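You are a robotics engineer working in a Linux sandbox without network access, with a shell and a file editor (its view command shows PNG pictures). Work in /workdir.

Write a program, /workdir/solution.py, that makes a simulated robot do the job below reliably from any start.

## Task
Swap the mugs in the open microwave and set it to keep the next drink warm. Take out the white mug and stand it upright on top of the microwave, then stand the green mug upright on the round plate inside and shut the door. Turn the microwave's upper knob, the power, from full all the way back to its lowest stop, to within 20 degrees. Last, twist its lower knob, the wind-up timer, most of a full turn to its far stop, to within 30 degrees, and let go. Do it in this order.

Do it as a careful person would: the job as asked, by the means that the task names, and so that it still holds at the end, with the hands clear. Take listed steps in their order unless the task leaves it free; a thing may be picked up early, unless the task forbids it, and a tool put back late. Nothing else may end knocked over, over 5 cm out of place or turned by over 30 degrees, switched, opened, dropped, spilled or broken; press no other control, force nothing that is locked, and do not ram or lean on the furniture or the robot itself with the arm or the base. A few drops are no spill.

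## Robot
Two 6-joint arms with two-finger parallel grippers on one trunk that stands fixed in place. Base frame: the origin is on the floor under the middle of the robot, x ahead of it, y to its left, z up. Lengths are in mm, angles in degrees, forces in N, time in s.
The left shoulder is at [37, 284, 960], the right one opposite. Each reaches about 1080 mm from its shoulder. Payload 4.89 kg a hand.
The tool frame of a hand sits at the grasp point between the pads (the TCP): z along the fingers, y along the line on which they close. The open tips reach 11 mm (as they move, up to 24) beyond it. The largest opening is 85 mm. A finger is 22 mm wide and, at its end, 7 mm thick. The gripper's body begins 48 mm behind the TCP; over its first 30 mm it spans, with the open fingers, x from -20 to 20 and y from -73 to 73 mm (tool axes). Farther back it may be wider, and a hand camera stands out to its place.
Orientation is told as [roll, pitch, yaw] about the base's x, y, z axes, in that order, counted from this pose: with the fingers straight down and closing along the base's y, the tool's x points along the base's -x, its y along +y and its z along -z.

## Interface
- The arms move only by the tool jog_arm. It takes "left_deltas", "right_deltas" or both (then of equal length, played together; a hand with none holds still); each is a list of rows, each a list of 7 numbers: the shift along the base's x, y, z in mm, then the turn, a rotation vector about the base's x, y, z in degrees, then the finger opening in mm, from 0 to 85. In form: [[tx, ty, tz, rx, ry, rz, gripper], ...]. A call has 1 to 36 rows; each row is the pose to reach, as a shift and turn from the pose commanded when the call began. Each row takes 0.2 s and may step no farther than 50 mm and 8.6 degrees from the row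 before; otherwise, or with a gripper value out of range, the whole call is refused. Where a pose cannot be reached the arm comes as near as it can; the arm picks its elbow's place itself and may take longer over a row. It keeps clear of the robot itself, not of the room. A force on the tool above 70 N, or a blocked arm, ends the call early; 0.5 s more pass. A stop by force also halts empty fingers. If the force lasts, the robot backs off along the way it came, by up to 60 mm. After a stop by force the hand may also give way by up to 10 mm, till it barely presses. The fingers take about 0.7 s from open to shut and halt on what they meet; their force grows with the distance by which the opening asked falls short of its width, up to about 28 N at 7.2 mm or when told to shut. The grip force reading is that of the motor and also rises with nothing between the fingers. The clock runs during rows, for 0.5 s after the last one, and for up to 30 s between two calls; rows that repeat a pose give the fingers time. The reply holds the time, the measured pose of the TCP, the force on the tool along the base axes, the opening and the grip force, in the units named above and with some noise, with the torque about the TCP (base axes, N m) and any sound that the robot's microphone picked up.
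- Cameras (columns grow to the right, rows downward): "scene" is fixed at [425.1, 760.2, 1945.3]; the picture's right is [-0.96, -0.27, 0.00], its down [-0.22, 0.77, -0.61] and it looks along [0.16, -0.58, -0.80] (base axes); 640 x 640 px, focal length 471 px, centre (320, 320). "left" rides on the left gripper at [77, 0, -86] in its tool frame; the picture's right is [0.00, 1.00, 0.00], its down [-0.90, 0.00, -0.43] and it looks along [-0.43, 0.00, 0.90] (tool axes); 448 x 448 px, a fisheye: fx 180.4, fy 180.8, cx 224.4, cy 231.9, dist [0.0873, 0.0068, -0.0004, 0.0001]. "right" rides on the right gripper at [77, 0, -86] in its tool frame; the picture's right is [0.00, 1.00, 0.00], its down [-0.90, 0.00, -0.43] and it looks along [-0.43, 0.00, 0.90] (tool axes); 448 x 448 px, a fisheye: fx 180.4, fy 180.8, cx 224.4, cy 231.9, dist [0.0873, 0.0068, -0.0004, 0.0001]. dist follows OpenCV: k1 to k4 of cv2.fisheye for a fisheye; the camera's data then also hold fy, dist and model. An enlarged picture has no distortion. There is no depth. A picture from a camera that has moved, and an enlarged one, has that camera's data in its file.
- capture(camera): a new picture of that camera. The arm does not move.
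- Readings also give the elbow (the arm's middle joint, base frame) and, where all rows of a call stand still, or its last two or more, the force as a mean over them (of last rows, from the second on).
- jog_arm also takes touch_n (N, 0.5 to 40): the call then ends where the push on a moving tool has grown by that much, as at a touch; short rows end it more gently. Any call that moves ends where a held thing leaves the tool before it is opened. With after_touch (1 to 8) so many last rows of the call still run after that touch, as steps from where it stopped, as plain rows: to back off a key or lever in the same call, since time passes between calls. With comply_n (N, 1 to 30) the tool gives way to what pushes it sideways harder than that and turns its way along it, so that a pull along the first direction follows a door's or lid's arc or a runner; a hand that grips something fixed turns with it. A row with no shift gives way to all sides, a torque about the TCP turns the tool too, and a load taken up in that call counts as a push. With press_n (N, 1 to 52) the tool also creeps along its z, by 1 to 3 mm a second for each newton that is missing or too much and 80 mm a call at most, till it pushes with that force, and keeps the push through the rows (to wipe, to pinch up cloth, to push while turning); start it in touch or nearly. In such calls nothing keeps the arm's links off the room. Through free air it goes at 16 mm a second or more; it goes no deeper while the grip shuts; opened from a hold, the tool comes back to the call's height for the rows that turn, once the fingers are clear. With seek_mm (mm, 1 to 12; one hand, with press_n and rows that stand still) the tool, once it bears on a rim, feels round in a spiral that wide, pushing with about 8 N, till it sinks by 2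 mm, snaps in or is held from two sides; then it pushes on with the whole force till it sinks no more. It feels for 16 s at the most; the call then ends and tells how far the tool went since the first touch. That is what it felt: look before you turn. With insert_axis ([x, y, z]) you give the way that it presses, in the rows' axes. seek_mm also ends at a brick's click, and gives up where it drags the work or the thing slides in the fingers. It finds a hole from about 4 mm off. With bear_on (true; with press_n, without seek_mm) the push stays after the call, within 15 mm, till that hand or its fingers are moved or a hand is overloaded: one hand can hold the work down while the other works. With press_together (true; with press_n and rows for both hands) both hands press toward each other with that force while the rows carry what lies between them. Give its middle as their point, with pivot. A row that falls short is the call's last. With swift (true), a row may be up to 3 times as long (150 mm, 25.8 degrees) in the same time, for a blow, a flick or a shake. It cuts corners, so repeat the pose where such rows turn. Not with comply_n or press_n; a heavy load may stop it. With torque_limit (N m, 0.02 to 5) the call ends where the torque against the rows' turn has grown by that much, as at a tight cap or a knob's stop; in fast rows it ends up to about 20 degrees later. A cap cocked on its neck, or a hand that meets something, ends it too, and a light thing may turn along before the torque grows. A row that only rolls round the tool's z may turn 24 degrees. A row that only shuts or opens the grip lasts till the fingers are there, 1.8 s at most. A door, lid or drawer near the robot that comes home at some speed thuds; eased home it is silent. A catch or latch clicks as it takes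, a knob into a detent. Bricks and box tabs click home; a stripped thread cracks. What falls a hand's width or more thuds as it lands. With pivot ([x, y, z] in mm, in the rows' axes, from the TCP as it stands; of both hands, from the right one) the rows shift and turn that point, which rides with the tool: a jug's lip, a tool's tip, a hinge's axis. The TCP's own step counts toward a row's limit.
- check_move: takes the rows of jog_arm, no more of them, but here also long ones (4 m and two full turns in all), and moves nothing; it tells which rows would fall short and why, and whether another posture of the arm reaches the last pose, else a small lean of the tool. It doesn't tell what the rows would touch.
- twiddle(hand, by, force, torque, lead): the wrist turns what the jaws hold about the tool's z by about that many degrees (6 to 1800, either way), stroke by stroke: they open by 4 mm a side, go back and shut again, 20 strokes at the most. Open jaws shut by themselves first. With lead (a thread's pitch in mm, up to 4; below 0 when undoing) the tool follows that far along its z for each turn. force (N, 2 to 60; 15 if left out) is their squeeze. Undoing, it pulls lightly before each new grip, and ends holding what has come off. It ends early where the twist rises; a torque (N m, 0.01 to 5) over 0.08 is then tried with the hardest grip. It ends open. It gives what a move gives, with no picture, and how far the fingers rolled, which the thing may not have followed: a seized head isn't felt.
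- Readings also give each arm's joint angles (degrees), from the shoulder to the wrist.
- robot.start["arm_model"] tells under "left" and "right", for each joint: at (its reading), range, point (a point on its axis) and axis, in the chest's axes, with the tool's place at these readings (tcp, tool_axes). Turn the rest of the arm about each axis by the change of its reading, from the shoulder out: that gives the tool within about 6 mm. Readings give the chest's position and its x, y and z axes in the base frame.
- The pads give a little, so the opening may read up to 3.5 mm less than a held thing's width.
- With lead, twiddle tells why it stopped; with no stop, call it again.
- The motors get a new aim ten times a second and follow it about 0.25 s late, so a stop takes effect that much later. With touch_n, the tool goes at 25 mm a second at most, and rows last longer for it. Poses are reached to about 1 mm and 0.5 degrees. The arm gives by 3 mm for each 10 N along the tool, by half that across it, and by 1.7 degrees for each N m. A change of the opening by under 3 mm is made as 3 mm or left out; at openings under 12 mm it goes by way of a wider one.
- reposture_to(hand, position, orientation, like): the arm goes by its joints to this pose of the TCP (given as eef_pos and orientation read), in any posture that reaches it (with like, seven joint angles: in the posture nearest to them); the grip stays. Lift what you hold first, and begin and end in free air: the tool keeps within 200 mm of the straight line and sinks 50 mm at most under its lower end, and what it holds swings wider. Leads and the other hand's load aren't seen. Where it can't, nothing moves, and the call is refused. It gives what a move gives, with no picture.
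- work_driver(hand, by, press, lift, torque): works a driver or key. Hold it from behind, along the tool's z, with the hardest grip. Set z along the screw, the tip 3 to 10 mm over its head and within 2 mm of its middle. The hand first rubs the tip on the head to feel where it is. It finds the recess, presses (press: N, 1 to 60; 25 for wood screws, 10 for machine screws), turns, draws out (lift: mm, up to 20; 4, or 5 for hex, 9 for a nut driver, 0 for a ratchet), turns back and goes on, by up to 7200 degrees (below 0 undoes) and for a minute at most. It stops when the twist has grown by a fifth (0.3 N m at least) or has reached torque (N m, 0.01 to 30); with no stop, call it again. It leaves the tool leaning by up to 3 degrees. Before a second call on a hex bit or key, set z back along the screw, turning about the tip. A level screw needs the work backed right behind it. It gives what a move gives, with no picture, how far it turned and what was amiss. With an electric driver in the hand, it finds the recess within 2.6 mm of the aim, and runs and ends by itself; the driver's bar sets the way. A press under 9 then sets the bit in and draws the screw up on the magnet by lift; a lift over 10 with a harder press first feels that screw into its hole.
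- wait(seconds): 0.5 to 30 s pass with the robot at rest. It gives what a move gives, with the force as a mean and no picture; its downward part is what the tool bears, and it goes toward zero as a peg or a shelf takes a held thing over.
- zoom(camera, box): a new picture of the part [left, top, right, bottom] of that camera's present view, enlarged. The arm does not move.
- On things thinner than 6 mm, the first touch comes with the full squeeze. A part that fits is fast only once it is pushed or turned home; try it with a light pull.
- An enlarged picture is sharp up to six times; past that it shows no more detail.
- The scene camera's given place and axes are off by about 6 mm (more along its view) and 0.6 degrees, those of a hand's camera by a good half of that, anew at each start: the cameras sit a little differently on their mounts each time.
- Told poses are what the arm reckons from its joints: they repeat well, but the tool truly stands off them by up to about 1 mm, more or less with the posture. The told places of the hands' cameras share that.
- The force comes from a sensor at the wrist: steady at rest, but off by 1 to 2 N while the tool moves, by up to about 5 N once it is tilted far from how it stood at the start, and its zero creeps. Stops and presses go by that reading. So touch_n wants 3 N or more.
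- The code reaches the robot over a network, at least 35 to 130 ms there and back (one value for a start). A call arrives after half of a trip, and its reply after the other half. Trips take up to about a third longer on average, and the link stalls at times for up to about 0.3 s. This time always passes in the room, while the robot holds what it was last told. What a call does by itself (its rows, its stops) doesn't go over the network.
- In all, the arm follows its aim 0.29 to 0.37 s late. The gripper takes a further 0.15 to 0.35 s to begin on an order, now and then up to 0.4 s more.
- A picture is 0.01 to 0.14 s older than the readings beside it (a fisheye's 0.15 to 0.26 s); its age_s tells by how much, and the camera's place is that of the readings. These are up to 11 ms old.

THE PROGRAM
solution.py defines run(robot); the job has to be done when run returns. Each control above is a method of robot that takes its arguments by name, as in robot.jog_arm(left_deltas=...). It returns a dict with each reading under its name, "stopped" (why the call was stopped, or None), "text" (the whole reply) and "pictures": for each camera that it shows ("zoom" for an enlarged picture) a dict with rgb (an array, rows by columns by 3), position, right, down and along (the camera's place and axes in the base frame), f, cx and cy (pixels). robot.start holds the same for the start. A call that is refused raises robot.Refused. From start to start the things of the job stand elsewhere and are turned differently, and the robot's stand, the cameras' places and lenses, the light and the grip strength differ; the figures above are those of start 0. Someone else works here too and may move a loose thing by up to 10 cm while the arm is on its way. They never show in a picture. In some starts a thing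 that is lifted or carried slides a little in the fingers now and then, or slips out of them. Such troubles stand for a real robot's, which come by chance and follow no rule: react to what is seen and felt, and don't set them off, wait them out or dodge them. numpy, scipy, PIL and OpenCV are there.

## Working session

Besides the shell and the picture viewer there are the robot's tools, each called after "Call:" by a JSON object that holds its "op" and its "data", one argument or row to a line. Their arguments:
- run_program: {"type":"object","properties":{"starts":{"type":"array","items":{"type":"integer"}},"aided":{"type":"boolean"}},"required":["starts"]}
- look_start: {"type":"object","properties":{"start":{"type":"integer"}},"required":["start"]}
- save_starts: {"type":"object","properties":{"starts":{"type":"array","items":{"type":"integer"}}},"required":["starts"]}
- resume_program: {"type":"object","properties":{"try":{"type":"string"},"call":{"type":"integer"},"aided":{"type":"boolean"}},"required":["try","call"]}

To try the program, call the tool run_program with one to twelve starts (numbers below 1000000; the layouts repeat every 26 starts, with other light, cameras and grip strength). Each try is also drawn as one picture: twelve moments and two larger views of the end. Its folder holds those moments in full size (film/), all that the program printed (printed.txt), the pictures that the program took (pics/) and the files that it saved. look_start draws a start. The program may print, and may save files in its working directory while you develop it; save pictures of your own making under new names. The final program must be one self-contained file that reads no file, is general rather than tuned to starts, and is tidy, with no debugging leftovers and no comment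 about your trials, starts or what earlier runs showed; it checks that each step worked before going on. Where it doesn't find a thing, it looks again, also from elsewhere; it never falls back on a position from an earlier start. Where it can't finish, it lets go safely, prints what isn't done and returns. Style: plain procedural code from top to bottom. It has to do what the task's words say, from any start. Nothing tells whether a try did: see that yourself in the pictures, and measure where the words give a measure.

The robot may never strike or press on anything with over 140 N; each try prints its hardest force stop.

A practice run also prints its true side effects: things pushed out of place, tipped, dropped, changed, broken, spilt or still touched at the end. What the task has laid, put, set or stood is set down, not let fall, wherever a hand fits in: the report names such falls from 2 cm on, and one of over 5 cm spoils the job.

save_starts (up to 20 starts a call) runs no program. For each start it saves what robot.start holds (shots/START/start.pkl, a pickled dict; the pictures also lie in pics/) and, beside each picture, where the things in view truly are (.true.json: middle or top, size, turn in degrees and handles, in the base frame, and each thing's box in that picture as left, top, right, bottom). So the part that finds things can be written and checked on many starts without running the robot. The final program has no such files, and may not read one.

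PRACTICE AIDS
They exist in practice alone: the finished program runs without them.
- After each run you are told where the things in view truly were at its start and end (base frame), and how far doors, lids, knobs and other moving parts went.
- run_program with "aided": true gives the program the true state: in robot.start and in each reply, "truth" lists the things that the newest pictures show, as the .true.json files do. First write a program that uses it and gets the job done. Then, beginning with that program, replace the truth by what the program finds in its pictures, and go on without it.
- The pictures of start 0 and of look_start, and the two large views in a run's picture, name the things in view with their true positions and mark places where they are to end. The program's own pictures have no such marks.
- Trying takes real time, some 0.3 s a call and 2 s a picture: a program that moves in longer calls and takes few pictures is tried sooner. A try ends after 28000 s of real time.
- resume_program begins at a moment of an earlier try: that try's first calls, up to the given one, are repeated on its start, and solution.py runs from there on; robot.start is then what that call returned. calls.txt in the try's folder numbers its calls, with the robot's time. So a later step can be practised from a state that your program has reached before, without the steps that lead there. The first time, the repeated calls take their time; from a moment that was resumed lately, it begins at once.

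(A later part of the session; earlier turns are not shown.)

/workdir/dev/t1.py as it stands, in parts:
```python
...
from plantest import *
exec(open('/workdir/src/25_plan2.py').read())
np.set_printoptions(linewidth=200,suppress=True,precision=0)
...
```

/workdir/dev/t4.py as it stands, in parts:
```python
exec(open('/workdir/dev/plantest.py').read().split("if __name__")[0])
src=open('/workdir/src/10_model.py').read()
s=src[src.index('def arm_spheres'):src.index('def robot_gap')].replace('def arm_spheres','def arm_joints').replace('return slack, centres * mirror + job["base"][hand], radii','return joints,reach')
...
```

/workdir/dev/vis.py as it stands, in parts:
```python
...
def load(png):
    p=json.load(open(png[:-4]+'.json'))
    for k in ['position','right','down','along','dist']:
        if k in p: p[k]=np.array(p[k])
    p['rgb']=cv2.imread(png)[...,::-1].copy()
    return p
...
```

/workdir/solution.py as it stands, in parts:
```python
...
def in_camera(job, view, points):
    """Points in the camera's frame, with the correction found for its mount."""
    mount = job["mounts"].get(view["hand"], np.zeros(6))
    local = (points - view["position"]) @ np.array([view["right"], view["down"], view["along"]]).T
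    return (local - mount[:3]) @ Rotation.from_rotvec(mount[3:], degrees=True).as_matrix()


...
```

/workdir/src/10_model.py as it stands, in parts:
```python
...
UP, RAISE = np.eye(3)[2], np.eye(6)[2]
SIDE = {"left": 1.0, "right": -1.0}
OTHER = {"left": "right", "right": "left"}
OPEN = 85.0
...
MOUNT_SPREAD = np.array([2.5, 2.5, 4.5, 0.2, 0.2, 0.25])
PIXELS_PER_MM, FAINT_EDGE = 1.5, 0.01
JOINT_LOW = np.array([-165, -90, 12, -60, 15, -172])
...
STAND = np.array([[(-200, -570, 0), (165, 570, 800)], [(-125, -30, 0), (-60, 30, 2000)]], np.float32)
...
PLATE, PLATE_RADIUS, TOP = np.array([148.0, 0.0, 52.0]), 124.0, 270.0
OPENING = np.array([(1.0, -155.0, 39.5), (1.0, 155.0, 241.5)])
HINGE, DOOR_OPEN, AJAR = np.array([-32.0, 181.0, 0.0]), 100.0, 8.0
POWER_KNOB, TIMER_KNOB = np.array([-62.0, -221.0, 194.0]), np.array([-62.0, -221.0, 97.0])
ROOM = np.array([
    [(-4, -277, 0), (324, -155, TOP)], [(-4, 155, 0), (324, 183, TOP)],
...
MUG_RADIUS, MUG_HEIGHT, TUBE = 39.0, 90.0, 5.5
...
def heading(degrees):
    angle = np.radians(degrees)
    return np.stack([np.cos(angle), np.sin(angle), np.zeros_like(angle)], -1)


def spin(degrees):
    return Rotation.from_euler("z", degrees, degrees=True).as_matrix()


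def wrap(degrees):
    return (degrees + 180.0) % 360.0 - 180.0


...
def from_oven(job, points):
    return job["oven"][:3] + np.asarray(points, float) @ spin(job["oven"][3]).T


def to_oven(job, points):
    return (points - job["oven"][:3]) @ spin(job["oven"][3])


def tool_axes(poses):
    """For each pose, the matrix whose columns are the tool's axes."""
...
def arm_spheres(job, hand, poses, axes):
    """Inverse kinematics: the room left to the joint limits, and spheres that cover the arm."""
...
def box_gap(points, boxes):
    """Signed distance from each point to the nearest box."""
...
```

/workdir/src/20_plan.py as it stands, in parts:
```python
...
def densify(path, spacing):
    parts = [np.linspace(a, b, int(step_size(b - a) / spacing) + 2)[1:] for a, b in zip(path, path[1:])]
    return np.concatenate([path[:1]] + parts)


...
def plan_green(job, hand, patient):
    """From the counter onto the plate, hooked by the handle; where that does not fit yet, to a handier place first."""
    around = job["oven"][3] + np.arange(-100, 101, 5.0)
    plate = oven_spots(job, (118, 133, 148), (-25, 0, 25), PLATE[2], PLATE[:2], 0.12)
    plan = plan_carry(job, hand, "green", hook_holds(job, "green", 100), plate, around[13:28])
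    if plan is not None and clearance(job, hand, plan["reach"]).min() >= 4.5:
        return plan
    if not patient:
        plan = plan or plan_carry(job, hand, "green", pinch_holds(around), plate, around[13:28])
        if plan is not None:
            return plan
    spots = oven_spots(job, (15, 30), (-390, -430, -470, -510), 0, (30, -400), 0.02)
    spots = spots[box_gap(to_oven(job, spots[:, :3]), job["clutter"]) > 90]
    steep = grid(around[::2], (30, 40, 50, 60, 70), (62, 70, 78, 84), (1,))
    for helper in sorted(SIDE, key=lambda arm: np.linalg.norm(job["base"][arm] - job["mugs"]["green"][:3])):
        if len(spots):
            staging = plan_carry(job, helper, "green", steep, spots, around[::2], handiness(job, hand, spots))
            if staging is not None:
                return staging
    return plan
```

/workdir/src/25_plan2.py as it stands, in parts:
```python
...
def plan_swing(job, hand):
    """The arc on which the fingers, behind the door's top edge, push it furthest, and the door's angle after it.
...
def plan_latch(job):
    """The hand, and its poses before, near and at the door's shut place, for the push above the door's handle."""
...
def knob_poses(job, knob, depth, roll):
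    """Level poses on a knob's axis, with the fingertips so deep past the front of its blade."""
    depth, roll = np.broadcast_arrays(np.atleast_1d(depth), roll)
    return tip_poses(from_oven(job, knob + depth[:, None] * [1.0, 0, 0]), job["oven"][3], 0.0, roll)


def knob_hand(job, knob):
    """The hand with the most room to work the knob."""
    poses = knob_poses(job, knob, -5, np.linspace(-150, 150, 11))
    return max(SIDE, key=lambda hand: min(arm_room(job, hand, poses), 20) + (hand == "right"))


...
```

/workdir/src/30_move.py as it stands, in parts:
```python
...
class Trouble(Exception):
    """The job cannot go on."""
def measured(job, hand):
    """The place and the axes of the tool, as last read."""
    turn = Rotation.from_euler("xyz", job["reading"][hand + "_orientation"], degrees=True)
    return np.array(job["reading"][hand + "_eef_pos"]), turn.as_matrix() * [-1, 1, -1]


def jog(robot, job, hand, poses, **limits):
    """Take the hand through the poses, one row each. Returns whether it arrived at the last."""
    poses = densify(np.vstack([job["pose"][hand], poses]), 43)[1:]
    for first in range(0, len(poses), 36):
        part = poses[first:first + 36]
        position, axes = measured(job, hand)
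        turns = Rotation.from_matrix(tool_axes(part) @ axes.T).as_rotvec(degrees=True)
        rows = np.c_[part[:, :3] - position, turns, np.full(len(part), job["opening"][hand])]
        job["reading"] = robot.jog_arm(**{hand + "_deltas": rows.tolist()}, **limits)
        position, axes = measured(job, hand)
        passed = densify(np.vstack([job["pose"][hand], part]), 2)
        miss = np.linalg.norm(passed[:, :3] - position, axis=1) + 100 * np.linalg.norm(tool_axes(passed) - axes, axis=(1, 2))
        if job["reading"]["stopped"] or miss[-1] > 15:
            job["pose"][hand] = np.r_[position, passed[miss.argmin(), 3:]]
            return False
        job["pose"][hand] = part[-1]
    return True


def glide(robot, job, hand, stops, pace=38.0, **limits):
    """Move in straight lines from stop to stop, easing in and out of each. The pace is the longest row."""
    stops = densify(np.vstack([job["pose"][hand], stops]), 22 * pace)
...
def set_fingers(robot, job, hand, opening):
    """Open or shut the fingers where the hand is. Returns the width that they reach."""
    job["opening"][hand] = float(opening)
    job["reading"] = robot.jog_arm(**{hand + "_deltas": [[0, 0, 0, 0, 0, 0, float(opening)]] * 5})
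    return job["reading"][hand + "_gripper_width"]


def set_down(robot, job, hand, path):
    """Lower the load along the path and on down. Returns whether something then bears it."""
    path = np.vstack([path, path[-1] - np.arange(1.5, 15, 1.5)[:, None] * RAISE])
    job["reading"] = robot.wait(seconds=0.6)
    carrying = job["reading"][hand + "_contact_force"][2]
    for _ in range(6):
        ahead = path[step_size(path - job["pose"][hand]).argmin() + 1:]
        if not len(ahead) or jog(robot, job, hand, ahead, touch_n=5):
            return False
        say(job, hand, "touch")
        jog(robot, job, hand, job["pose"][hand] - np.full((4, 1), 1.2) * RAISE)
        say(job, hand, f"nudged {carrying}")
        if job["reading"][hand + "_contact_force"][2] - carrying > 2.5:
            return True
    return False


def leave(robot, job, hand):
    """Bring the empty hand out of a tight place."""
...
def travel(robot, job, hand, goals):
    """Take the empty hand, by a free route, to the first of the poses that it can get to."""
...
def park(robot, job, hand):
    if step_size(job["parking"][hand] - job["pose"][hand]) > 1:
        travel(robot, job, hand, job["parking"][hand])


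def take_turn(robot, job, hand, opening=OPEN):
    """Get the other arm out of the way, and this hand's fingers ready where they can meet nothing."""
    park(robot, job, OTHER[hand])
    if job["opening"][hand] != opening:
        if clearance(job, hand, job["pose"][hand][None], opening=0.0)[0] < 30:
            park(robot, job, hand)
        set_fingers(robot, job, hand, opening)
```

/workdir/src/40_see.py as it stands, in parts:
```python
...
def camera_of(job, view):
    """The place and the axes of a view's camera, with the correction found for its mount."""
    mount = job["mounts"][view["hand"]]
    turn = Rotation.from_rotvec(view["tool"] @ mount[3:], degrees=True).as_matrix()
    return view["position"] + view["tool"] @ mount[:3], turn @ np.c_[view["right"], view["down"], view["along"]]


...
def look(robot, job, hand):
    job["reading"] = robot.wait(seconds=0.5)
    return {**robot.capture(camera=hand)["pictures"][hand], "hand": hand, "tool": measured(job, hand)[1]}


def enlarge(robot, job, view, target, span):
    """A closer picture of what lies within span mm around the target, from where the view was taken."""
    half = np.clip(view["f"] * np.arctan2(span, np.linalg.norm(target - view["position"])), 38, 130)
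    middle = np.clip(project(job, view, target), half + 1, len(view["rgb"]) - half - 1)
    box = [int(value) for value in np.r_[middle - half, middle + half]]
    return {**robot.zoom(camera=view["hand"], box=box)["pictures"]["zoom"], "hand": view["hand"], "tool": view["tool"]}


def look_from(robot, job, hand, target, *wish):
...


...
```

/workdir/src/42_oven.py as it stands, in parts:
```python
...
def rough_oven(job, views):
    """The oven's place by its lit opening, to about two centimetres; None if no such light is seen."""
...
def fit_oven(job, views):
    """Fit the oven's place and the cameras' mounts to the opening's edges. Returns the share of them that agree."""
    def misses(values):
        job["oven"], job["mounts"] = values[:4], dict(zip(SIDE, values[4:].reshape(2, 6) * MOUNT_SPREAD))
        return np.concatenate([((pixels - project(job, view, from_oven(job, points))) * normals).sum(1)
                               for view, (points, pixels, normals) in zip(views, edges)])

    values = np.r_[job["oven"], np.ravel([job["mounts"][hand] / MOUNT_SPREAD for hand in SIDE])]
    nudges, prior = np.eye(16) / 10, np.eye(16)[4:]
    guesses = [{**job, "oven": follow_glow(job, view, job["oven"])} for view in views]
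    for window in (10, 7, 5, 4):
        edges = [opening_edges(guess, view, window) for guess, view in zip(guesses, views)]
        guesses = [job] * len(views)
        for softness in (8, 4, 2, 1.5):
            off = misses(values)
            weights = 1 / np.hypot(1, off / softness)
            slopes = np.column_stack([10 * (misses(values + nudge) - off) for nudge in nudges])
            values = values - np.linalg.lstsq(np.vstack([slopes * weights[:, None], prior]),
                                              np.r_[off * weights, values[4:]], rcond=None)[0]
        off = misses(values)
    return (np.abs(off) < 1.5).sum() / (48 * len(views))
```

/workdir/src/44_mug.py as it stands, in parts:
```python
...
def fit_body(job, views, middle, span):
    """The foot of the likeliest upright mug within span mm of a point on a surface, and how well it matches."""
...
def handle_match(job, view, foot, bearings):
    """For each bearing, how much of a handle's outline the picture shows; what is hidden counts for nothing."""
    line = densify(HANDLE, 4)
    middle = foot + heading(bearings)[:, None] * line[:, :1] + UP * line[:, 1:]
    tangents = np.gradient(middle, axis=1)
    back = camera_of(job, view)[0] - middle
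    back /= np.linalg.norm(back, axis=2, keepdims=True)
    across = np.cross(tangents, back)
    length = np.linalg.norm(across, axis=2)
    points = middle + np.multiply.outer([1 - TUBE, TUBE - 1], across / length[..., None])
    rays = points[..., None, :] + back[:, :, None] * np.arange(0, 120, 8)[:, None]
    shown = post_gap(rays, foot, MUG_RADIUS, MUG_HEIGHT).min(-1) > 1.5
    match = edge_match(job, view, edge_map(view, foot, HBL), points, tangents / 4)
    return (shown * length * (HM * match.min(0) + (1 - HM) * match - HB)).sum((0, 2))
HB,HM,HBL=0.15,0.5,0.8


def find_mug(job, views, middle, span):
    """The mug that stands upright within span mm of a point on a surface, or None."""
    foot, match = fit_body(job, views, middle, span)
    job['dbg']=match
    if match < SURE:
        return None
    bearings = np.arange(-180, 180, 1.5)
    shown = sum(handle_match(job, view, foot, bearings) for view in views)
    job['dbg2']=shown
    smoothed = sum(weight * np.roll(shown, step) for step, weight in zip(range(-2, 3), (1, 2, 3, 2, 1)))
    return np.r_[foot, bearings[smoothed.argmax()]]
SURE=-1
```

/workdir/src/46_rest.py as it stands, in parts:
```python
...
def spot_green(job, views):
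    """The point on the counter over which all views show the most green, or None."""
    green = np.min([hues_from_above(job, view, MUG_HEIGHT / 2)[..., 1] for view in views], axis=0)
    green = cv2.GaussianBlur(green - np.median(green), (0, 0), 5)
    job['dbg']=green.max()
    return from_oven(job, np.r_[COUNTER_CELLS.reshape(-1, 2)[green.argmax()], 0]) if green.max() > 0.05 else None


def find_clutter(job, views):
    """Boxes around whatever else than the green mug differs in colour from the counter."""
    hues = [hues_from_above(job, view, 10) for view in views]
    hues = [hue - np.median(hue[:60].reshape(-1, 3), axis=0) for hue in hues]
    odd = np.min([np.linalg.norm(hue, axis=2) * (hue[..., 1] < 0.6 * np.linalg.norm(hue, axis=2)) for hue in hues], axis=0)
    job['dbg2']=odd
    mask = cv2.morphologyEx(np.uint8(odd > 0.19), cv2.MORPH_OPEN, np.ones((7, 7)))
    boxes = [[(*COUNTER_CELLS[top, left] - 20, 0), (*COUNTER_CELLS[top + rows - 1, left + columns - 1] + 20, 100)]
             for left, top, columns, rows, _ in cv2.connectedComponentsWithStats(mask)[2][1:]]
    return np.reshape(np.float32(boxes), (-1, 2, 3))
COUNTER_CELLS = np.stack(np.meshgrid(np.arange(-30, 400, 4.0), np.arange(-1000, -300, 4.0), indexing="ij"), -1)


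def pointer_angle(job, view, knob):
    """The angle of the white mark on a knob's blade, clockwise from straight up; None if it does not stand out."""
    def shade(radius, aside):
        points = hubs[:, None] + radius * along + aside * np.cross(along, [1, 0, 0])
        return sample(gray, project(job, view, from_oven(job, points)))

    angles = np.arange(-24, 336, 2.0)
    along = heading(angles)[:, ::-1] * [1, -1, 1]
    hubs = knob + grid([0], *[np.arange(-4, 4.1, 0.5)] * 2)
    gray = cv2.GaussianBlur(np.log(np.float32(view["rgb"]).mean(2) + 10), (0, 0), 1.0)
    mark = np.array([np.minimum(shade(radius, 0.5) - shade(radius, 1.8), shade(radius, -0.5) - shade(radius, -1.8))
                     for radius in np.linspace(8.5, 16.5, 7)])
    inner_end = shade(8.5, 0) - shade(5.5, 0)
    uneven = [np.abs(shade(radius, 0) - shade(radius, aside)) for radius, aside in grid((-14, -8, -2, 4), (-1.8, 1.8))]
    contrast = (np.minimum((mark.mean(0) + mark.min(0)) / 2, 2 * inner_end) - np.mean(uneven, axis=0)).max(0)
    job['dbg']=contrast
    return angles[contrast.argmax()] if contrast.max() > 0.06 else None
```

```bash
cd /workdir; export OMP_NUM_THREADS=1 OPENBLAS_NUM_THREADS=1; cp -r src /tmp/src_before_job
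cat > src/50_job.py <<'E'
# ---------------------------------------------------------------- finding things

def find_oven(robot, job):
    """Find the lit opening from above, then measure it from close by with the hand that will reach in."""
    for outward in (-10, 15, -30):
        for hand, side in SIDE.items():
            glide(robot, job, hand, np.r_[job["base"][hand] + [310, -90 * side, 500], outward * side, 55, 0])
        job["oven"] = rough_oven(job, [look(robot, job, hand) for hand in SIDE])
        if job["oven"] is not None:
            job["hand"] = "left" if job["oven"][1] > 50 else "right"
            calibrate(robot, job, job["hand"])
            return
    raise Trouble("no open microwave is seen")


def calibrate(robot, job, hand):
    """Fit the oven's place and the mount of this hand's camera to views from several sides."""
    take_turn(robot, job, hand)
    opening = from_oven(job, OPENING.mean(0))
    for distance, turn in ((300, 0), (360, 10), (330, -10)):
        views = job["oven views"] + [
            enlarge(robot, job, look_from(robot, job, hand, opening, distance, yaw + turn, pitch, roll), opening, 230)
            for yaw, pitch, roll in ((20, 35, 55), (-10, 35, -55), (5, 25, 0))]
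        fitted = {**job, "oven views": views, "mounts": {**job["mounts"], hand: np.zeros(6)}}
        if fit_oven(fitted, views) > 0.65:
            job.update({key: fitted[key] for key in ("oven", "oven views", "mounts")})
            return
    raise Trouble("the microwave's opening cannot be measured")


def search(robot, job, hand, middle, span, yaws, pitch):
    """Look from two sides for a mug within span mm of a point on a surface."""
    take_turn(robot, job, hand)
    target = middle + MUG_HEIGHT / 2 * UP
    views = [enlarge(robot, job, look_from(robot, job, hand, target, 370, yaw, pitch), target, span + 70)
             for yaw in yaws]
    return find_mug(job, views, middle, span)


def search_plate(robot, job, turn):
    return search(robot, job, job["hand"], from_oven(job, PLATE), 96, (turn - 10, turn + 20), 28)


def search_top(robot, job, turn):
    return search(robot, job, job["hand"], from_oven(job, [130, -47, TOP]), 150, (turn - 10, turn + 20), 40)


def search_counter(robot, job, turn):
    """Look over the counter beside the oven, note what lies about there, and find the green mug."""
    take_turn(robot, job, "right")
    middle = from_oven(job, [170, -520, 0])
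    views = [look_from(robot, job, "right", middle, 480, turn + yaw, 55) for yaw in (35, -5)]
    spot = spot_green(job, views)
    mug = None if spot is None else search(robot, job, "right", spot, 45, (turn - 5, turn + 35), 58)
    if mug is not None:
        job["clutter"] = find_clutter(job, views)
    return mug


def locate(robot, job, name, searches):
    """Search the surfaces in turn, again from other sides if need be, and note where the mug stands."""
    for turn, search_surface in itertools.product((0, 15, -15), searches):
        mug = search_surface(robot, job, turn)
        if mug is not None:
            job["mugs"][name] = mug
            return
    raise Trouble(f"the {name} mug is nowhere seen standing upright")


def last_look(robot, job, hand, name):
    """The small correction to a reach for the mug, as seen from here; None if it no longer stands where it did."""
    known = job["mugs"][name][:3]
    view = enlarge(robot, job, look(robot, job, hand), known + MUG_HEIGHT / 2 * UP, 100)
    foot, match = fit_body(job, [view], known, 12)
    if match < CLEAR_MATCH or np.linalg.norm(foot - known) > 10:
        return None
    return np.r_[np.clip(foot - known, -3, 3)[:2], 0, 0, 0, 0]


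# ---------------------------------------------------------------- the mugs

def holding(job, hand):
    return 72 < job["reading"][hand + "_gripper_width"] < 82


def take_hold(robot, job, name, plan):
    """Reach for the mug, watching that it is still there, and grip it. Returns whether it is held."""
    hand = plan["hand"]
    take_turn(robot, job, hand)
    travel(robot, job, hand, plan["reach"][0])
    for stretch in np.split(plan["reach"], [-9] if len(plan["reach"]) > 13 else []):
        shift = last_look(robot, job, hand, name)
        if shift is None or not jog(robot, job, hand, stretch + shift, touch_n=6):
            return False
    set_fingers(robot, job, hand, 0)
    return holding(job, hand)


def move_mug(robot, job, name, plan):
    """Carry out a plan; where the way is barred, put the mug back. Returns whether it was set down as planned."""
    hand, moved = plan["hand"], False
    if take_hold(robot, job, name, plan):
        shift = job["pose"][hand] - plan["reach"][-1]
        lift = densify(np.vstack([job["pose"][hand], plan["lift"] + shift]), 6)[1:]
        moved = (jog(robot, job, hand, lift) and holding(job, hand)
                 and glide(robot, job, hand, plan["carry"], 24) and holding(job, hand)
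                 and set_down(robot, job, hand, plan["lower"]))
        way_back = densify(np.vstack([lift, plan["carry"], plan["lower"]]), 8)[::-1]
        if not moved and holding(job, hand) and not set_down(robot, job, hand, way_back):
            raise Trouble(f"the {name} mug finds no footing and stays in the hand")
    set_fingers(robot, job, hand, OPEN)
    if moved:
        pose = job["pose"][hand]
        job["mugs"][name] = np.r_[pose[:2] + heading(pose[3])[:2] * plan["hold"][3], plan["placed"][2:]]
    return moved


def bring(robot, job, name, make_plan, searches, goal):
    """Move a mug, in as many steps as it takes, until it is seen standing with its foot in the goal's box."""
    def at_goal():
        return name in job["mugs"] and box_gap(to_oven(job, job["mugs"][name][None, :3]), goal)[0] < 0

    for attempt in range(12):
        locate(robot, job, name, searches[::-1] if at_goal() else searches)
        if at_goal():
            return
        plan = make_plan(job, job["hand"], attempt < 6)
        if plan is not None:
            move_mug(robot, job, name, plan)
    raise Trouble(f"the {name} mug cannot be brought to its place")


def take_out_white(robot, job):
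    bring(robot, job, "white", plan_white, (search_plate, search_top), ON_TOP)


def put_in_green(robot, job):
    if "right" not in job["mounts"]:
        calibrate(robot, job, "right")
    bring(robot, job, "green", plan_green, (search_counter, search_plate), ON_PLATE)


# ---------------------------------------------------------------- the door and the knobs

def swing_door(robot, job):
    """Push the door until it is ajar. Where the left shoulder is in its way, that arm tucks back for the right."""
    for hand in (job["hand"], OTHER[job["hand"]]):
        arc, angle = plan_swing(job, hand)
        if arc is not None:
            take_turn(robot, job, hand, 0)
            travel(robot, job, hand, arc[0])
            if not jog(robot, job, hand, densify(arc, 12)[1:], touch_n=15):
                raise Trouble("something stops the door")
            job["door"] = angle
            leave(robot, job, hand)
        if job["door"] <= AJAR:
            return
        job["parking"]["left"] = np.r_[job["base"]["left"] + [-130, -150, 500], -90, 90, 0]
    raise Trouble("neither arm can swing the door")


def shut_door(robot, job):
    """Press the door home slowly, a little deeper each time, and feel with a light touch whether it stays there."""
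    swing_door(robot, job)
    hand, (before, near, shut) = plan_latch(job)
    take_turn(robot, job, hand, 0)
    travel(robot, job, hand, before)
    glide(robot, job, hand, near, 6, touch_n=15)
    inward = np.r_[heading(job["oven"][3]), 0, 0, 0]
    for depth in (3, 6, 9):
        for force in (40, 4):
            jog(robot, job, hand, densify(np.array([near, shut + depth * inward]), 1.2), touch_n=force)
            gap = (shut - job["pose"][hand]) @ inward
            glide(robot, job, hand, near, 12)
        if gap < 5:
            job["door"] = 0.0
            return
    raise Trouble("the door does not latch")


def read_knob(robot, job, hand, knob):
    """The angle of a knob's pointer, clockwise from straight up."""
    target = from_oven(job, knob)
    for yaw, pitch in ((0, 14), (20, 30), (-20, 30), (0, 0), (0, 40)):
        view = enlarge(robot, job, look_from(robot, job, hand, target, 200, yaw, pitch), target, 50)
        angle = pointer_angle(job, view, knob)
        if angle is not None:
            return angle
    raise Trouble("a knob's pointer cannot be seen")


def work_knob(robot, job, hand, knob, angle, stop):
    """Feel for the knob's face, then grip its blade and turn it, stroke by stroke, until it meets the stop."""
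    def grip_roll():
        return way * ((way * angle + 150) % 180 - 150)

    way = np.sign(stop - angle)
    travel(robot, job, hand, knob_poses(job, knob, -5, 0.0))
    glide(robot, job, hand, knob_poses(job, knob, -5, grip_roll()))
    set_fingers(robot, job, hand, 26)
    glide(robot, job, hand, knob_poses(job, knob, 15, grip_roll()), 5, touch_n=4)
    seat = job["pose"][hand][:5] - np.r_[2 * heading(job["oven"][3]), 0, 0]
    for _ in range(3):
        roll, rest = grip_roll(), abs(stop - angle)
        turns = np.r_[np.arange(7, rest - 25, 7), np.arange(max(rest - 25, 2), rest + 12, 2.5)]
        stroke = [np.r_[seat, roll + way * turn] for turn in turns[turns <= 150 - way * roll]]
        glide(robot, job, hand, np.r_[seat, roll])
        free = 5 < set_fingers(robot, job, hand, 0) < 13 and jog(robot, job, hand, stroke, torque_limit=0.25)
        angle += job["pose"][hand][5] - roll
        set_fingers(robot, job, hand, OPEN)
        if not free or way * (angle - stop) > 0:
            break
    glide(robot, job, hand, knob_poses(job, knob, -5, [job["pose"][hand][5], 0.0]))


def turn_knob(robot, job, knob, stop):
    """Turn a knob until it is seen to point at its stop."""
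    hand = knob_hand(job, knob)
    take_turn(robot, job, hand)
    for _ in range(5):
        angle = read_knob(robot, job, hand, knob)
        if abs(angle - stop) < 10:
            return
        work_knob(robot, job, hand, knob, angle, stop)
    raise Trouble("the knob does not reach its stop")


def turn_power_down(robot, job):
    turn_knob(robot, job, POWER_KNOB, LOWEST_POWER)


def wind_timer(robot, job):
    turn_knob(robot, job, TIMER_KNOB, FULL_TIME)


# ---------------------------------------------------------------- the job

def stand_clear(robot, job):
    """Open the hands and take them out of the way. A mug with nothing under it is not let go."""
    for hand in SIDE:
        if job["oven"] is not None and not holding(job, hand):
            try:
                if 5 < job["reading"][hand + "_gripper_width"] < 72:
                    set_fingers(robot, job, hand, OPEN)
                park(robot, job, hand)
            except (Trouble, robot.Refused) as trouble:
                print(f"The {hand} hand stays where it is: {trouble}.")


def run(robot):
    start = robot.start
    base = {hand: np.add(start["chest position"], start["arm_model"][hand]["point"][0]) for hand in SIDE}
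    job = {"reading": start, "base": base, "opening": dict.fromkeys(SIDE, OPEN),
           "pose": {hand: np.r_[start[hand + "_eef_pos"], start[hand + "_orientation"][2], 90, 0] for hand in SIDE},
           "parking": {hand: np.r_[base[hand] + [290, 130 * side, 490], 25 * side, 70, 0] for hand, side in SIDE.items()},
           "oven": None, "oven views": [], "mounts": {}, "door": DOOR_OPEN, "mugs": {}, "clutter": UNSEEN_COUNTER}
    steps = {"find the microwave": find_oven, "stand the white mug on top": take_out_white,
             "stand the green mug on the plate": put_in_green, "shut the door": shut_door,
             "turn the power down": turn_power_down, "wind up the timer": wind_timer}
    for number, step in enumerate(steps.values()):
        try:
            step(robot, job)
        except (Trouble, robot.Refused) as trouble:
            print(f"Stopped: {trouble}. Not done: {', '.join(list(steps)[number:])}.")
            break
    stand_clear(robot, job)
E
python - <<'E'
def sub(f,*pairs):
    s=open(f).read()
    for a,b in pairs:
        assert a in s,(f,a)
        s=s.replace(a,b)
    open(f,'w').write(s)
sub('src/10_model.py',("PIXELS_PER_MM, FAINT_EDGE = 1.5, 0.01","PIXELS_PER_MM, FAINT_EDGE, CLEAR_MATCH = 1.5, 0.01, 0.22"),
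 ("ROOM = np.array([","""LOWEST_POWER, FULL_TIME = 0.0, 300.0
ON_TOP = np.array([[(42, -232, TOP - 10), (278, 138, TOP + 10)]], np.float32)
ON_PLATE = np.array([[PLATE - (48, 48, 10), PLATE + (48, 48, 10)]], np.float32)
UNSEEN_COUNTER = np.array([[(-20, -1400, 0), (600, -277, 100)]], np.float32)
COUNTER_CELLS = np.stack(np.meshgrid(np.arange(-30, 400, 4.0), np.arange(-1000, -295, 4.0), indexing="ij"), -1)
ROOM = np.array(["""))
sub('src/46_rest.py',('COUNTER_CELLS = np.stack(np.meshgrid(np.arange(-30, 400, 4.0), np.arange(-1000, -300, 4.0), indexing="ij"), -1)\n',''),
 ("    job['dbg']=green.max()\n",""),("    job['dbg2']=odd\n",""),("    job['dbg']=contrast\n",""))
sub('src/44_mug.py',("    job['dbg']=match\n",""),("    job['dbg2']=shown\n",""),("SURE=-1\n",""),("match < SURE","match < CLEAR_MATCH"),("np.r_[foot, bearings","np.r_[foot[:2], middle[2], bearings"),
 ("HB,HM,HBL=0.15,0.5,0.8\n",""),("foot, HBL)","foot, 0.8)"),("(HM * match.min(0) + (1 - HM) * match - HB)","((match.min(0) + match) / 2 - 0.15)"))
sub('src/40_see.py',('job["mounts"][view["hand"]]','job["mounts"].get(view["hand"], np.zeros(6))'))
sub('src/42_oven.py',('dict(zip(SIDE, values[4:].reshape(2, 6) * MOUNT_SPREAD))','dict(zip(job["mounts"], values[4:].reshape(-1, 6) * MOUNT_SPREAD))'),
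 ('np.ravel([job["mounts"][hand] / MOUNT_SPREAD for hand in SIDE])','np.ravel([mount / MOUNT_SPREAD for mount in job["mounts"].values()])'),
 ('np.eye(16) / 10, np.eye(16)[4:]','np.eye(len(values)) / 10, np.eye(len(values))[4:]'))
sub('src/20_plan.py',('sorted(SIDE, key=lambda arm','sorted(job["mounts"], key=lambda arm'))
sub('src/25_plan2.py',('return max(SIDE, key=lambda hand: min(arm_room','return max(job["mounts"], key=lambda hand: min(arm_room'),('"""The hand with the most room to work the knob."""','"""Of the hands with a calibrated camera, the one with the most room to work the knob."""'))
sub('src/30_move.py',('''        if not len(ahead) or jog(robot, job, hand, ahead, touch_n=5):
            return False
        say(job, hand, "touch")
''','''        at_end = not len(ahead) or jog(robot, job, hand, ahead, touch_n=5)
'''),('''        say(job, hand, f"nudged {carrying}")
''',''),('''            return True
    return False
''','''            return True
        if at_end:
            break
    return False
'''))
sub('src/50_job.py',(' put the mug back. Returns whether it was set down as planned."""',' put the mug back. The hand ends open."""'),("    return moved\n",""))
E
cat > dev/log.py <<'E'
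import pickle, traceback, time as _time
LOG=open('log.txt','w'); _print=print
def print(*a): _print(*a,file=LOG,flush=True)
DEV={'n':0,'truth':None,'kept':[],'job':None}
np.set_printoptions(precision=1,suppress=True,linewidth=200)
def _say(job,hand,tag):
    r=job['reading']
    extra=[l[:60] for l in r['text'].split('\n') if not l.startswith(('time','left_','right_','chest','head','left joints','right joints','stopped'))]
    print(f"{r['time']:.0f}s",hand,tag,np.round(to_oven(job,np.array(r[hand+'_eef_pos'])),1),'F',r[hand+'_contact_force'],'w',r[hand+'_gripper_width'],(r['stopped'] or '')[:50],extra or '')
def _true_mug(p):
    ms=[]
    for t in DEV['truth'] or []:
        if t['name']=='mug':
            a=np.radians(t['yaw']); ms.append(np.r_[np.array(t['centre'])-[19.5*np.cos(a),19.5*np.sin(a),45],t['yaw'],t['tilt']])
    return min(ms,key=lambda m:np.linalg.norm(m[:3]-p[:3])) if ms else None
def _err(m,yaw=0.):
    t=_true_mug(m)
    return '' if t is None else f"err {(m[:3]-t[:3])@spin(yaw)} {wrap(m[3]-t[3]) if len(m)>3 else 0:.0f} tilt {t[4]}"
def _after(name,f):
    g=globals()[name]
    def h(*a,**k):
        t=_time.process_time(); r=g(*a,**k); DEV['dt']=_time.process_time()-t; f(r,*a,**k); return r
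    h.__name__=name; globals()[name]=h
def _oven_err(o):
    if 'O' not in DEV or o is None: return ''
    return f"err {o-DEV['O']}"
_after('rough_oven',lambda r,job,v: print('rough',r,_oven_err(r)))
_after('fit_oven',lambda r,job,v: print(f'fit {r:.2f}',job['oven'],_oven_err(job['oven']),job['mounts']))
_after('fit_body',lambda r,job,v,m,s: DEV.update(fit=r))
_after('find_mug',lambda r,job,v,m,s: print(f"{job['reading']['time']:.0f}s find {DEV['fit'][1]:.2f}",to_oven(job,DEV['fit'][0]),None if r is None else f"{r[3]:.0f} "+_err(r)))
_after('last_look',lambda r,robot,job,hand,name: print(f"  look {DEV['fit'][1]:.2f}",(DEV['fit'][0]-job['mugs'][name][:3])@spin(job['pose'][hand][3]),'GONE' if r is None else '',_err(DEV['fit'][0],job['pose'][hand][3])))
_after('find_clutter',lambda r,job,v: print('  clutter',r[:,:,:2].reshape(-1,4).astype(int).tolist()))
_after('pointer_angle',lambda r,job,v,k: print('pointer',r,[t['now'] for t in DEV['truth'] or [] if 'knob' in t['name'] and 'now' in t]))
for _n in ('plan_white','plan_green'):
    _after(_n,lambda r,job,h,p: print('plan',None if r is None else (r['hand'],r['hold'].round().tolist(),to_oven(job,r['placed'][:3]).round().tolist(),round(r['placed'][3]),len(r['reach'])),f"{DEV['dt']:.0f}s"))
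def _held(tag,robot,job,hand):
    _say(job,hand,tag)
    if DEV['truth'] is not None:
        robot.capture(camera=hand); pos=measured(job,hand)[0]; t=_true_mug(pos-60*UP); y=job['pose'][hand][3]
        if t is not None: print('     mug rel',(t[:3]-pos)@spin(y),'handle',round(wrap(t[3]-y)),'tilt',t[4])
_after('take_hold',lambda r,robot,job,n,p: _held(f'hold {r}',robot,job,p['hand']))
_after('set_down',lambda r,robot,job,h,p: _held(f'down {r}',robot,job,h))
_after('plan_swing',lambda r,job,h: print('swing',h,r[1]))
_jog=jog
def jog(robot,job,hand,poses,**lim):
    r=_jog(robot,job,hand,poses,**lim)
    if not r or job['reading']['stopped'] or 'heard' in job['reading']['text']:
        st=[f.name for f in traceback.extract_stack() if f.name not in ('h','glide')][-2]
        if job['oven'] is None: print('!! jog',job['reading']['stopped'])
        else: _say(job,hand,('' if lim and st!='take_hold' else '!! ')+f"{st} {list(lim.values())} roll {job['pose'][hand][5]:.0f}")
    return r
_find_oven=find_oven
def find_oven(robot,job):
    DEV['job']=job
    if 'truth' in robot.start:
        top=[t for t in robot.start['truth'] if t['name']=='microwave top']
        if top: DEV['O']=np.r_[np.array(top[0]['top'])+[-162,47,-270],0.]
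    for nm in ('capture','zoom'):
        def wrapit(f):
            def g(**kw):
                r=f(**kw); DEV['truth']=r.get('truth')
                for k,p in r['pictures'].items():
                    p['tag']=[fr.name for fr in traceback.extract_stack()[4:-1] if fr.name!='h']; p['truth']=r.get('truth'); p['hand']=kw['camera']; p['n']=DEV['n']; p['pose']=job['pose'].get(kw['camera']); p['tool']=measured(job,kw['camera'])[1]; p['oven']=job.get('oven'); p['mugs']=dict(job['mugs']); p['door']=job['door']; p['mounts']=dict(job['mounts']); DEV['n']+=1
                    DEV['kept'].append(p)
                return r
            return g
        setattr(robot,nm,wrapit(getattr(robot,nm)))
    jog_arm=robot.jog_arm
    def j(**kw):
        r=jog_arm(**kw)
        bad=[l[:120] for l in r['text'].split('\n') if 'leant' in l or 'thud' in l or 'short' in l]
        if bad: print('!!',r['time'],bad)
        return r
    robot.jog_arm=j
    _find_oven(robot,job)
_run=run
def run(robot):
    try: _run(robot)
    except Exception as e:
        print('EXC',repr(e),[(f.name,f.lineno) for f in traceback.extract_tb(e.__traceback__) if f.name!='h'][1:])
    finally: pickle.dump(DEV['kept'],open('views.pkl','wb')); LOG.close(); _print('\n'.join(l[:150] for l in open('log.txt').read().split('\n') if l.startswith(('EXC','Stopped','The ')) or '!!' in l)[-700:])
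E
python dev/build.py dev/log.py; cd /tmp && python - <<'E'
exec(open('/workdir/solution.py').read())
import pickle
st=pickle.load(open('/workdir/shots/0/start.pkl','rb'))
base = {hand: np.add(st["chest position"], st["arm_model"][hand]["point"][0]) for hand in SIDE}
job={'base':base}
for o in (-10,15,-30):
    S=[]
    for hand,side in SIDE.items():
        p=np.r_[job["base"][hand] + [310, -90 * side, 500], o * side, 55, 0][None]
        sl,c,r=arm_spheres(job,hand,p,tool_axes(p)); S.append(c[0]); 
    _print(o,sl,(cdist(*S)-r-r[:,None]).min(),(box_gap(c[0,7:],STAND)-r[7:]).min())
E
cat /workdir/dev/plantest.py
```

```text
-10 [20.4] 253.60369153718887 221.45831298828125
15 [51.3] 401.6358492874731 294.646728515625
-30 [25.9] 219.86146895944165 188.61260986328125
import sys,time; sys.path.insert(0,'/workdir/dev')
from truth import truth
for f in ['10_model','20_plan','25_plan2']: exec(open(f'/workdir/src/{f}.py').read())
def mkjob(i):
    T=truth(i); O=T['O']
    return {'hand':'left' if O[1]>50 else 'right','parking':{h:np.r_[350,550*SIDE[h],1450,25*SIDE[h],70,0] for h in SIDE},'oven':np.r_[O,0.],'door':100.,'base':{'left':np.array([60,420,960.]),'right':np.array([60,-420,960.])},
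      'clutter':np.array([[(95,-740,0),(185,-625,100)],[(40,-900,0),(130,-815,100)]],np.float32),'mugs':{'white':T['white'],'green':T['green']}}
def desc(job,plan,name):
    if plan is None: return 'NONE'
    h=plan['hand']; others={k:v for k,v in job['mugs'].items() if k!=name}
    c1=clearance(job,h,plan['reach']).min(); c2=clearance(job,h,np.r_[plan['lift'][-1:],plan['lift'][2:],densify(plan['carry'],6)],mugs=others,load=plan['load']).min(); c3=clearance(job,h,plan['lower'],mugs=others,load=plan['load']).min()
    return f"{h[0]} hold{plan['hold'].astype(int)} h{wrap(job['mugs'][name][3]-plan['hold'][0]):.0f} c{c1:.0f}/{c2:.0f}/{c3:.0f} n{len(plan['reach'])}/{len(plan['carry'])} ->{np.round(to_oven(job,plan['placed'][:3])).astype(int)}{wrap(plan['placed'][3]):.0f}"
def sim(job,name,tag):
    hand='left' if job['oven'][1]>100 else 'right'
    out=[]; t=time.time(); ok=False
    print(tag,name,job['oven'][:2],np.round(to_oven(job,job['mugs'][name][:3]))[:2],round(job['mugs'][name][3]),end=' ')
    for k in range(5):
        plan=(plan_white if name=='white' else plan_green)(job,hand,k<3)
        out.append(desc(job,plan,name))
        if plan is None: break
        job['mugs'][name]=plan['placed']
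        if abs(to_oven(job,plan['placed'][:3])[2]-(TOP if name=='white' else PLATE[2]))<5: ok=True; break
    print('OK' if ok else 'FAIL',' | '.join(out),f'{time.time()-t:.1f}s',flush=True)
if __name__=='__main__':
    for i in map(int,sys.argv[1:]):
        job=mkjob(i); sim(job,'white',i); job['mugs']['white'][:3]=job['oven'][:3]+[90,-47,270]; sim(job,'green',i)
```

Call:
{"op": "run_program", "data": {
  "starts": [31,26],
  "aided": true
}}

```text
start 31: the program ran to its end; ended at 426 s after 206 calls; force stops 0; side effects: none; picture: runs/023_start31/film.png
truly, at the start (base frame, mm): mug middle [730.0, -319.0, 1077.0], turned -147.0 degrees; microwave top top [748.0, -300.0, 1250.0], turned -90.0 degrees; mug middle [812.0, -624.0, 1025.0], turned -55.0 degrees; microwave plate top [734.0, -253.0, 1032.0], turned -90.0 degrees; microwave door middle [382.0, -56.0, 1121.0], turned to 100.0 degrees (shut 0.0, open 100.0); microwave power dial middle [540.0, -474.0, 1174.0], turned to 180.0 degrees (shut 0.0, open 180.0); microwave timer dial middle [540.0, -474.0, 1077.0], turned to 0.0 degrees (shut 0.0, open 300.0)
truly, at the end (base frame, mm): mug middle [651.0, -317.0, 1295.0], turned -109.0 degrees; microwave top top [748.0, -300.0, 1250.0], turned -90.0 degrees; microwave door middle [568.0, -244.0, 1121.0], turned to -0.0 degrees (shut 0.0, open 100.0); microwave power dial middle [540.0, -474.0, 1174.0], turned to 0.0 degrees (shut 0.0, open 180.0); microwave timer dial middle [540.0, -474.0, 1077.0], turned to 297.9 degrees (shut 0.0, open 300.0)
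truly, parts that move: microwave door turns from 0 (shut) to 100 (open) degrees: 100 at the start, -0 to 100 on the way, -0 at the end; microwave power dial turns from 0 (shut) to 180 (open) degrees: 180 at the start, -0 to 180 on the way, 0 at the end; microwave timer dial turns from 0 (shut) to 300 (open) degrees: 0 at the start, 0 to 300 on the way, 297.9 at the end; microwave turntable turns from 0 (shut) to 90 (open) degrees: -0 at the start, -0.6 to 1479.5 on the way, 1479.5 at the end; radio volume knob turns from 0 (shut) to 270 (open) degrees: 0 at the start, 0 to 0 on the way, 0 at the end; radio tuning knob turns from 0 (shut) to 270 (open) degrees: 0 at the start, 0 to 0 on the way, 0 at the end

start 26: the program ran to its end; ended at 526 s after 264 calls; force stops 0; side effects: none; picture: runs/023_start26/film.png
truly, at the start (base frame, mm): mug middle [821.0, 254.0, 1077.0], turned 36.0 degrees; microwave top top [848.0, 200.0, 1250.0], turned -90.0 degrees; mug middle [843.0, -288.0, 1025.0], turned 45.0 degrees; microwave door middle [482.0, 444.0, 1121.0], turned to 100.0 degrees (shut 0.0, open 100.0); microwave power dial middle [640.0, 26.0, 1174.0], turned to 180.0 degrees (shut 0.0, open 180.0); microwave timer dial middle [640.0, 26.0, 1077.0], turned to 0.0 degrees (shut 0.0, open 300.0)
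truly, at the end (base frame, mm): mug middle [751.0, 223.0, 1295.0], turned 108.0 degrees; microwave top top [848.0, 200.0, 1250.0], turned -90.0 degrees; mug middle [835.0, 303.0, 1077.0], turned 57.0 degrees; microwave door middle [668.0, 256.0, 1121.0], turned to 0.0 degrees (shut 0.0, open 100.0); microwave power dial middle [640.0, 26.0, 1174.0], turned to 0.0 degrees (shut 0.0, open 180.0); microwave timer dial middle [640.0, 26.0, 1077.0], turned to 297.8 degrees (shut 0.0, open 300.0)
truly, parts that move: microwave door turns from 0 (shut) to 100 (open) degrees: 100 at the start, -0 to 100 on the way, 0 at the end; microwave power dial turns from 0 (shut) to 180 (open) degrees: 180 at the start, -0 to 180 on the way, 0 at the end; microwave timer dial turns from 0 (shut) to 300 (open) degrees: 0 at the start, 0 to 299.9 on the way, 297.8 at the end; microwave turntable turns from 0 (shut) to 90 (open) degrees: -0 at the start, -0.4 to 1515.3 on the way, 1515.3 at the end; radio volume knob turns from 0 (shut) to 270 (open) degrees: 0 at the start, 0 to 0 on the way, 0 at the end; radio tuning knob turns from 0 (shut) to 270 (open) degrees: 0 at the start, 0 to 0 on the way, 0 at the end
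```

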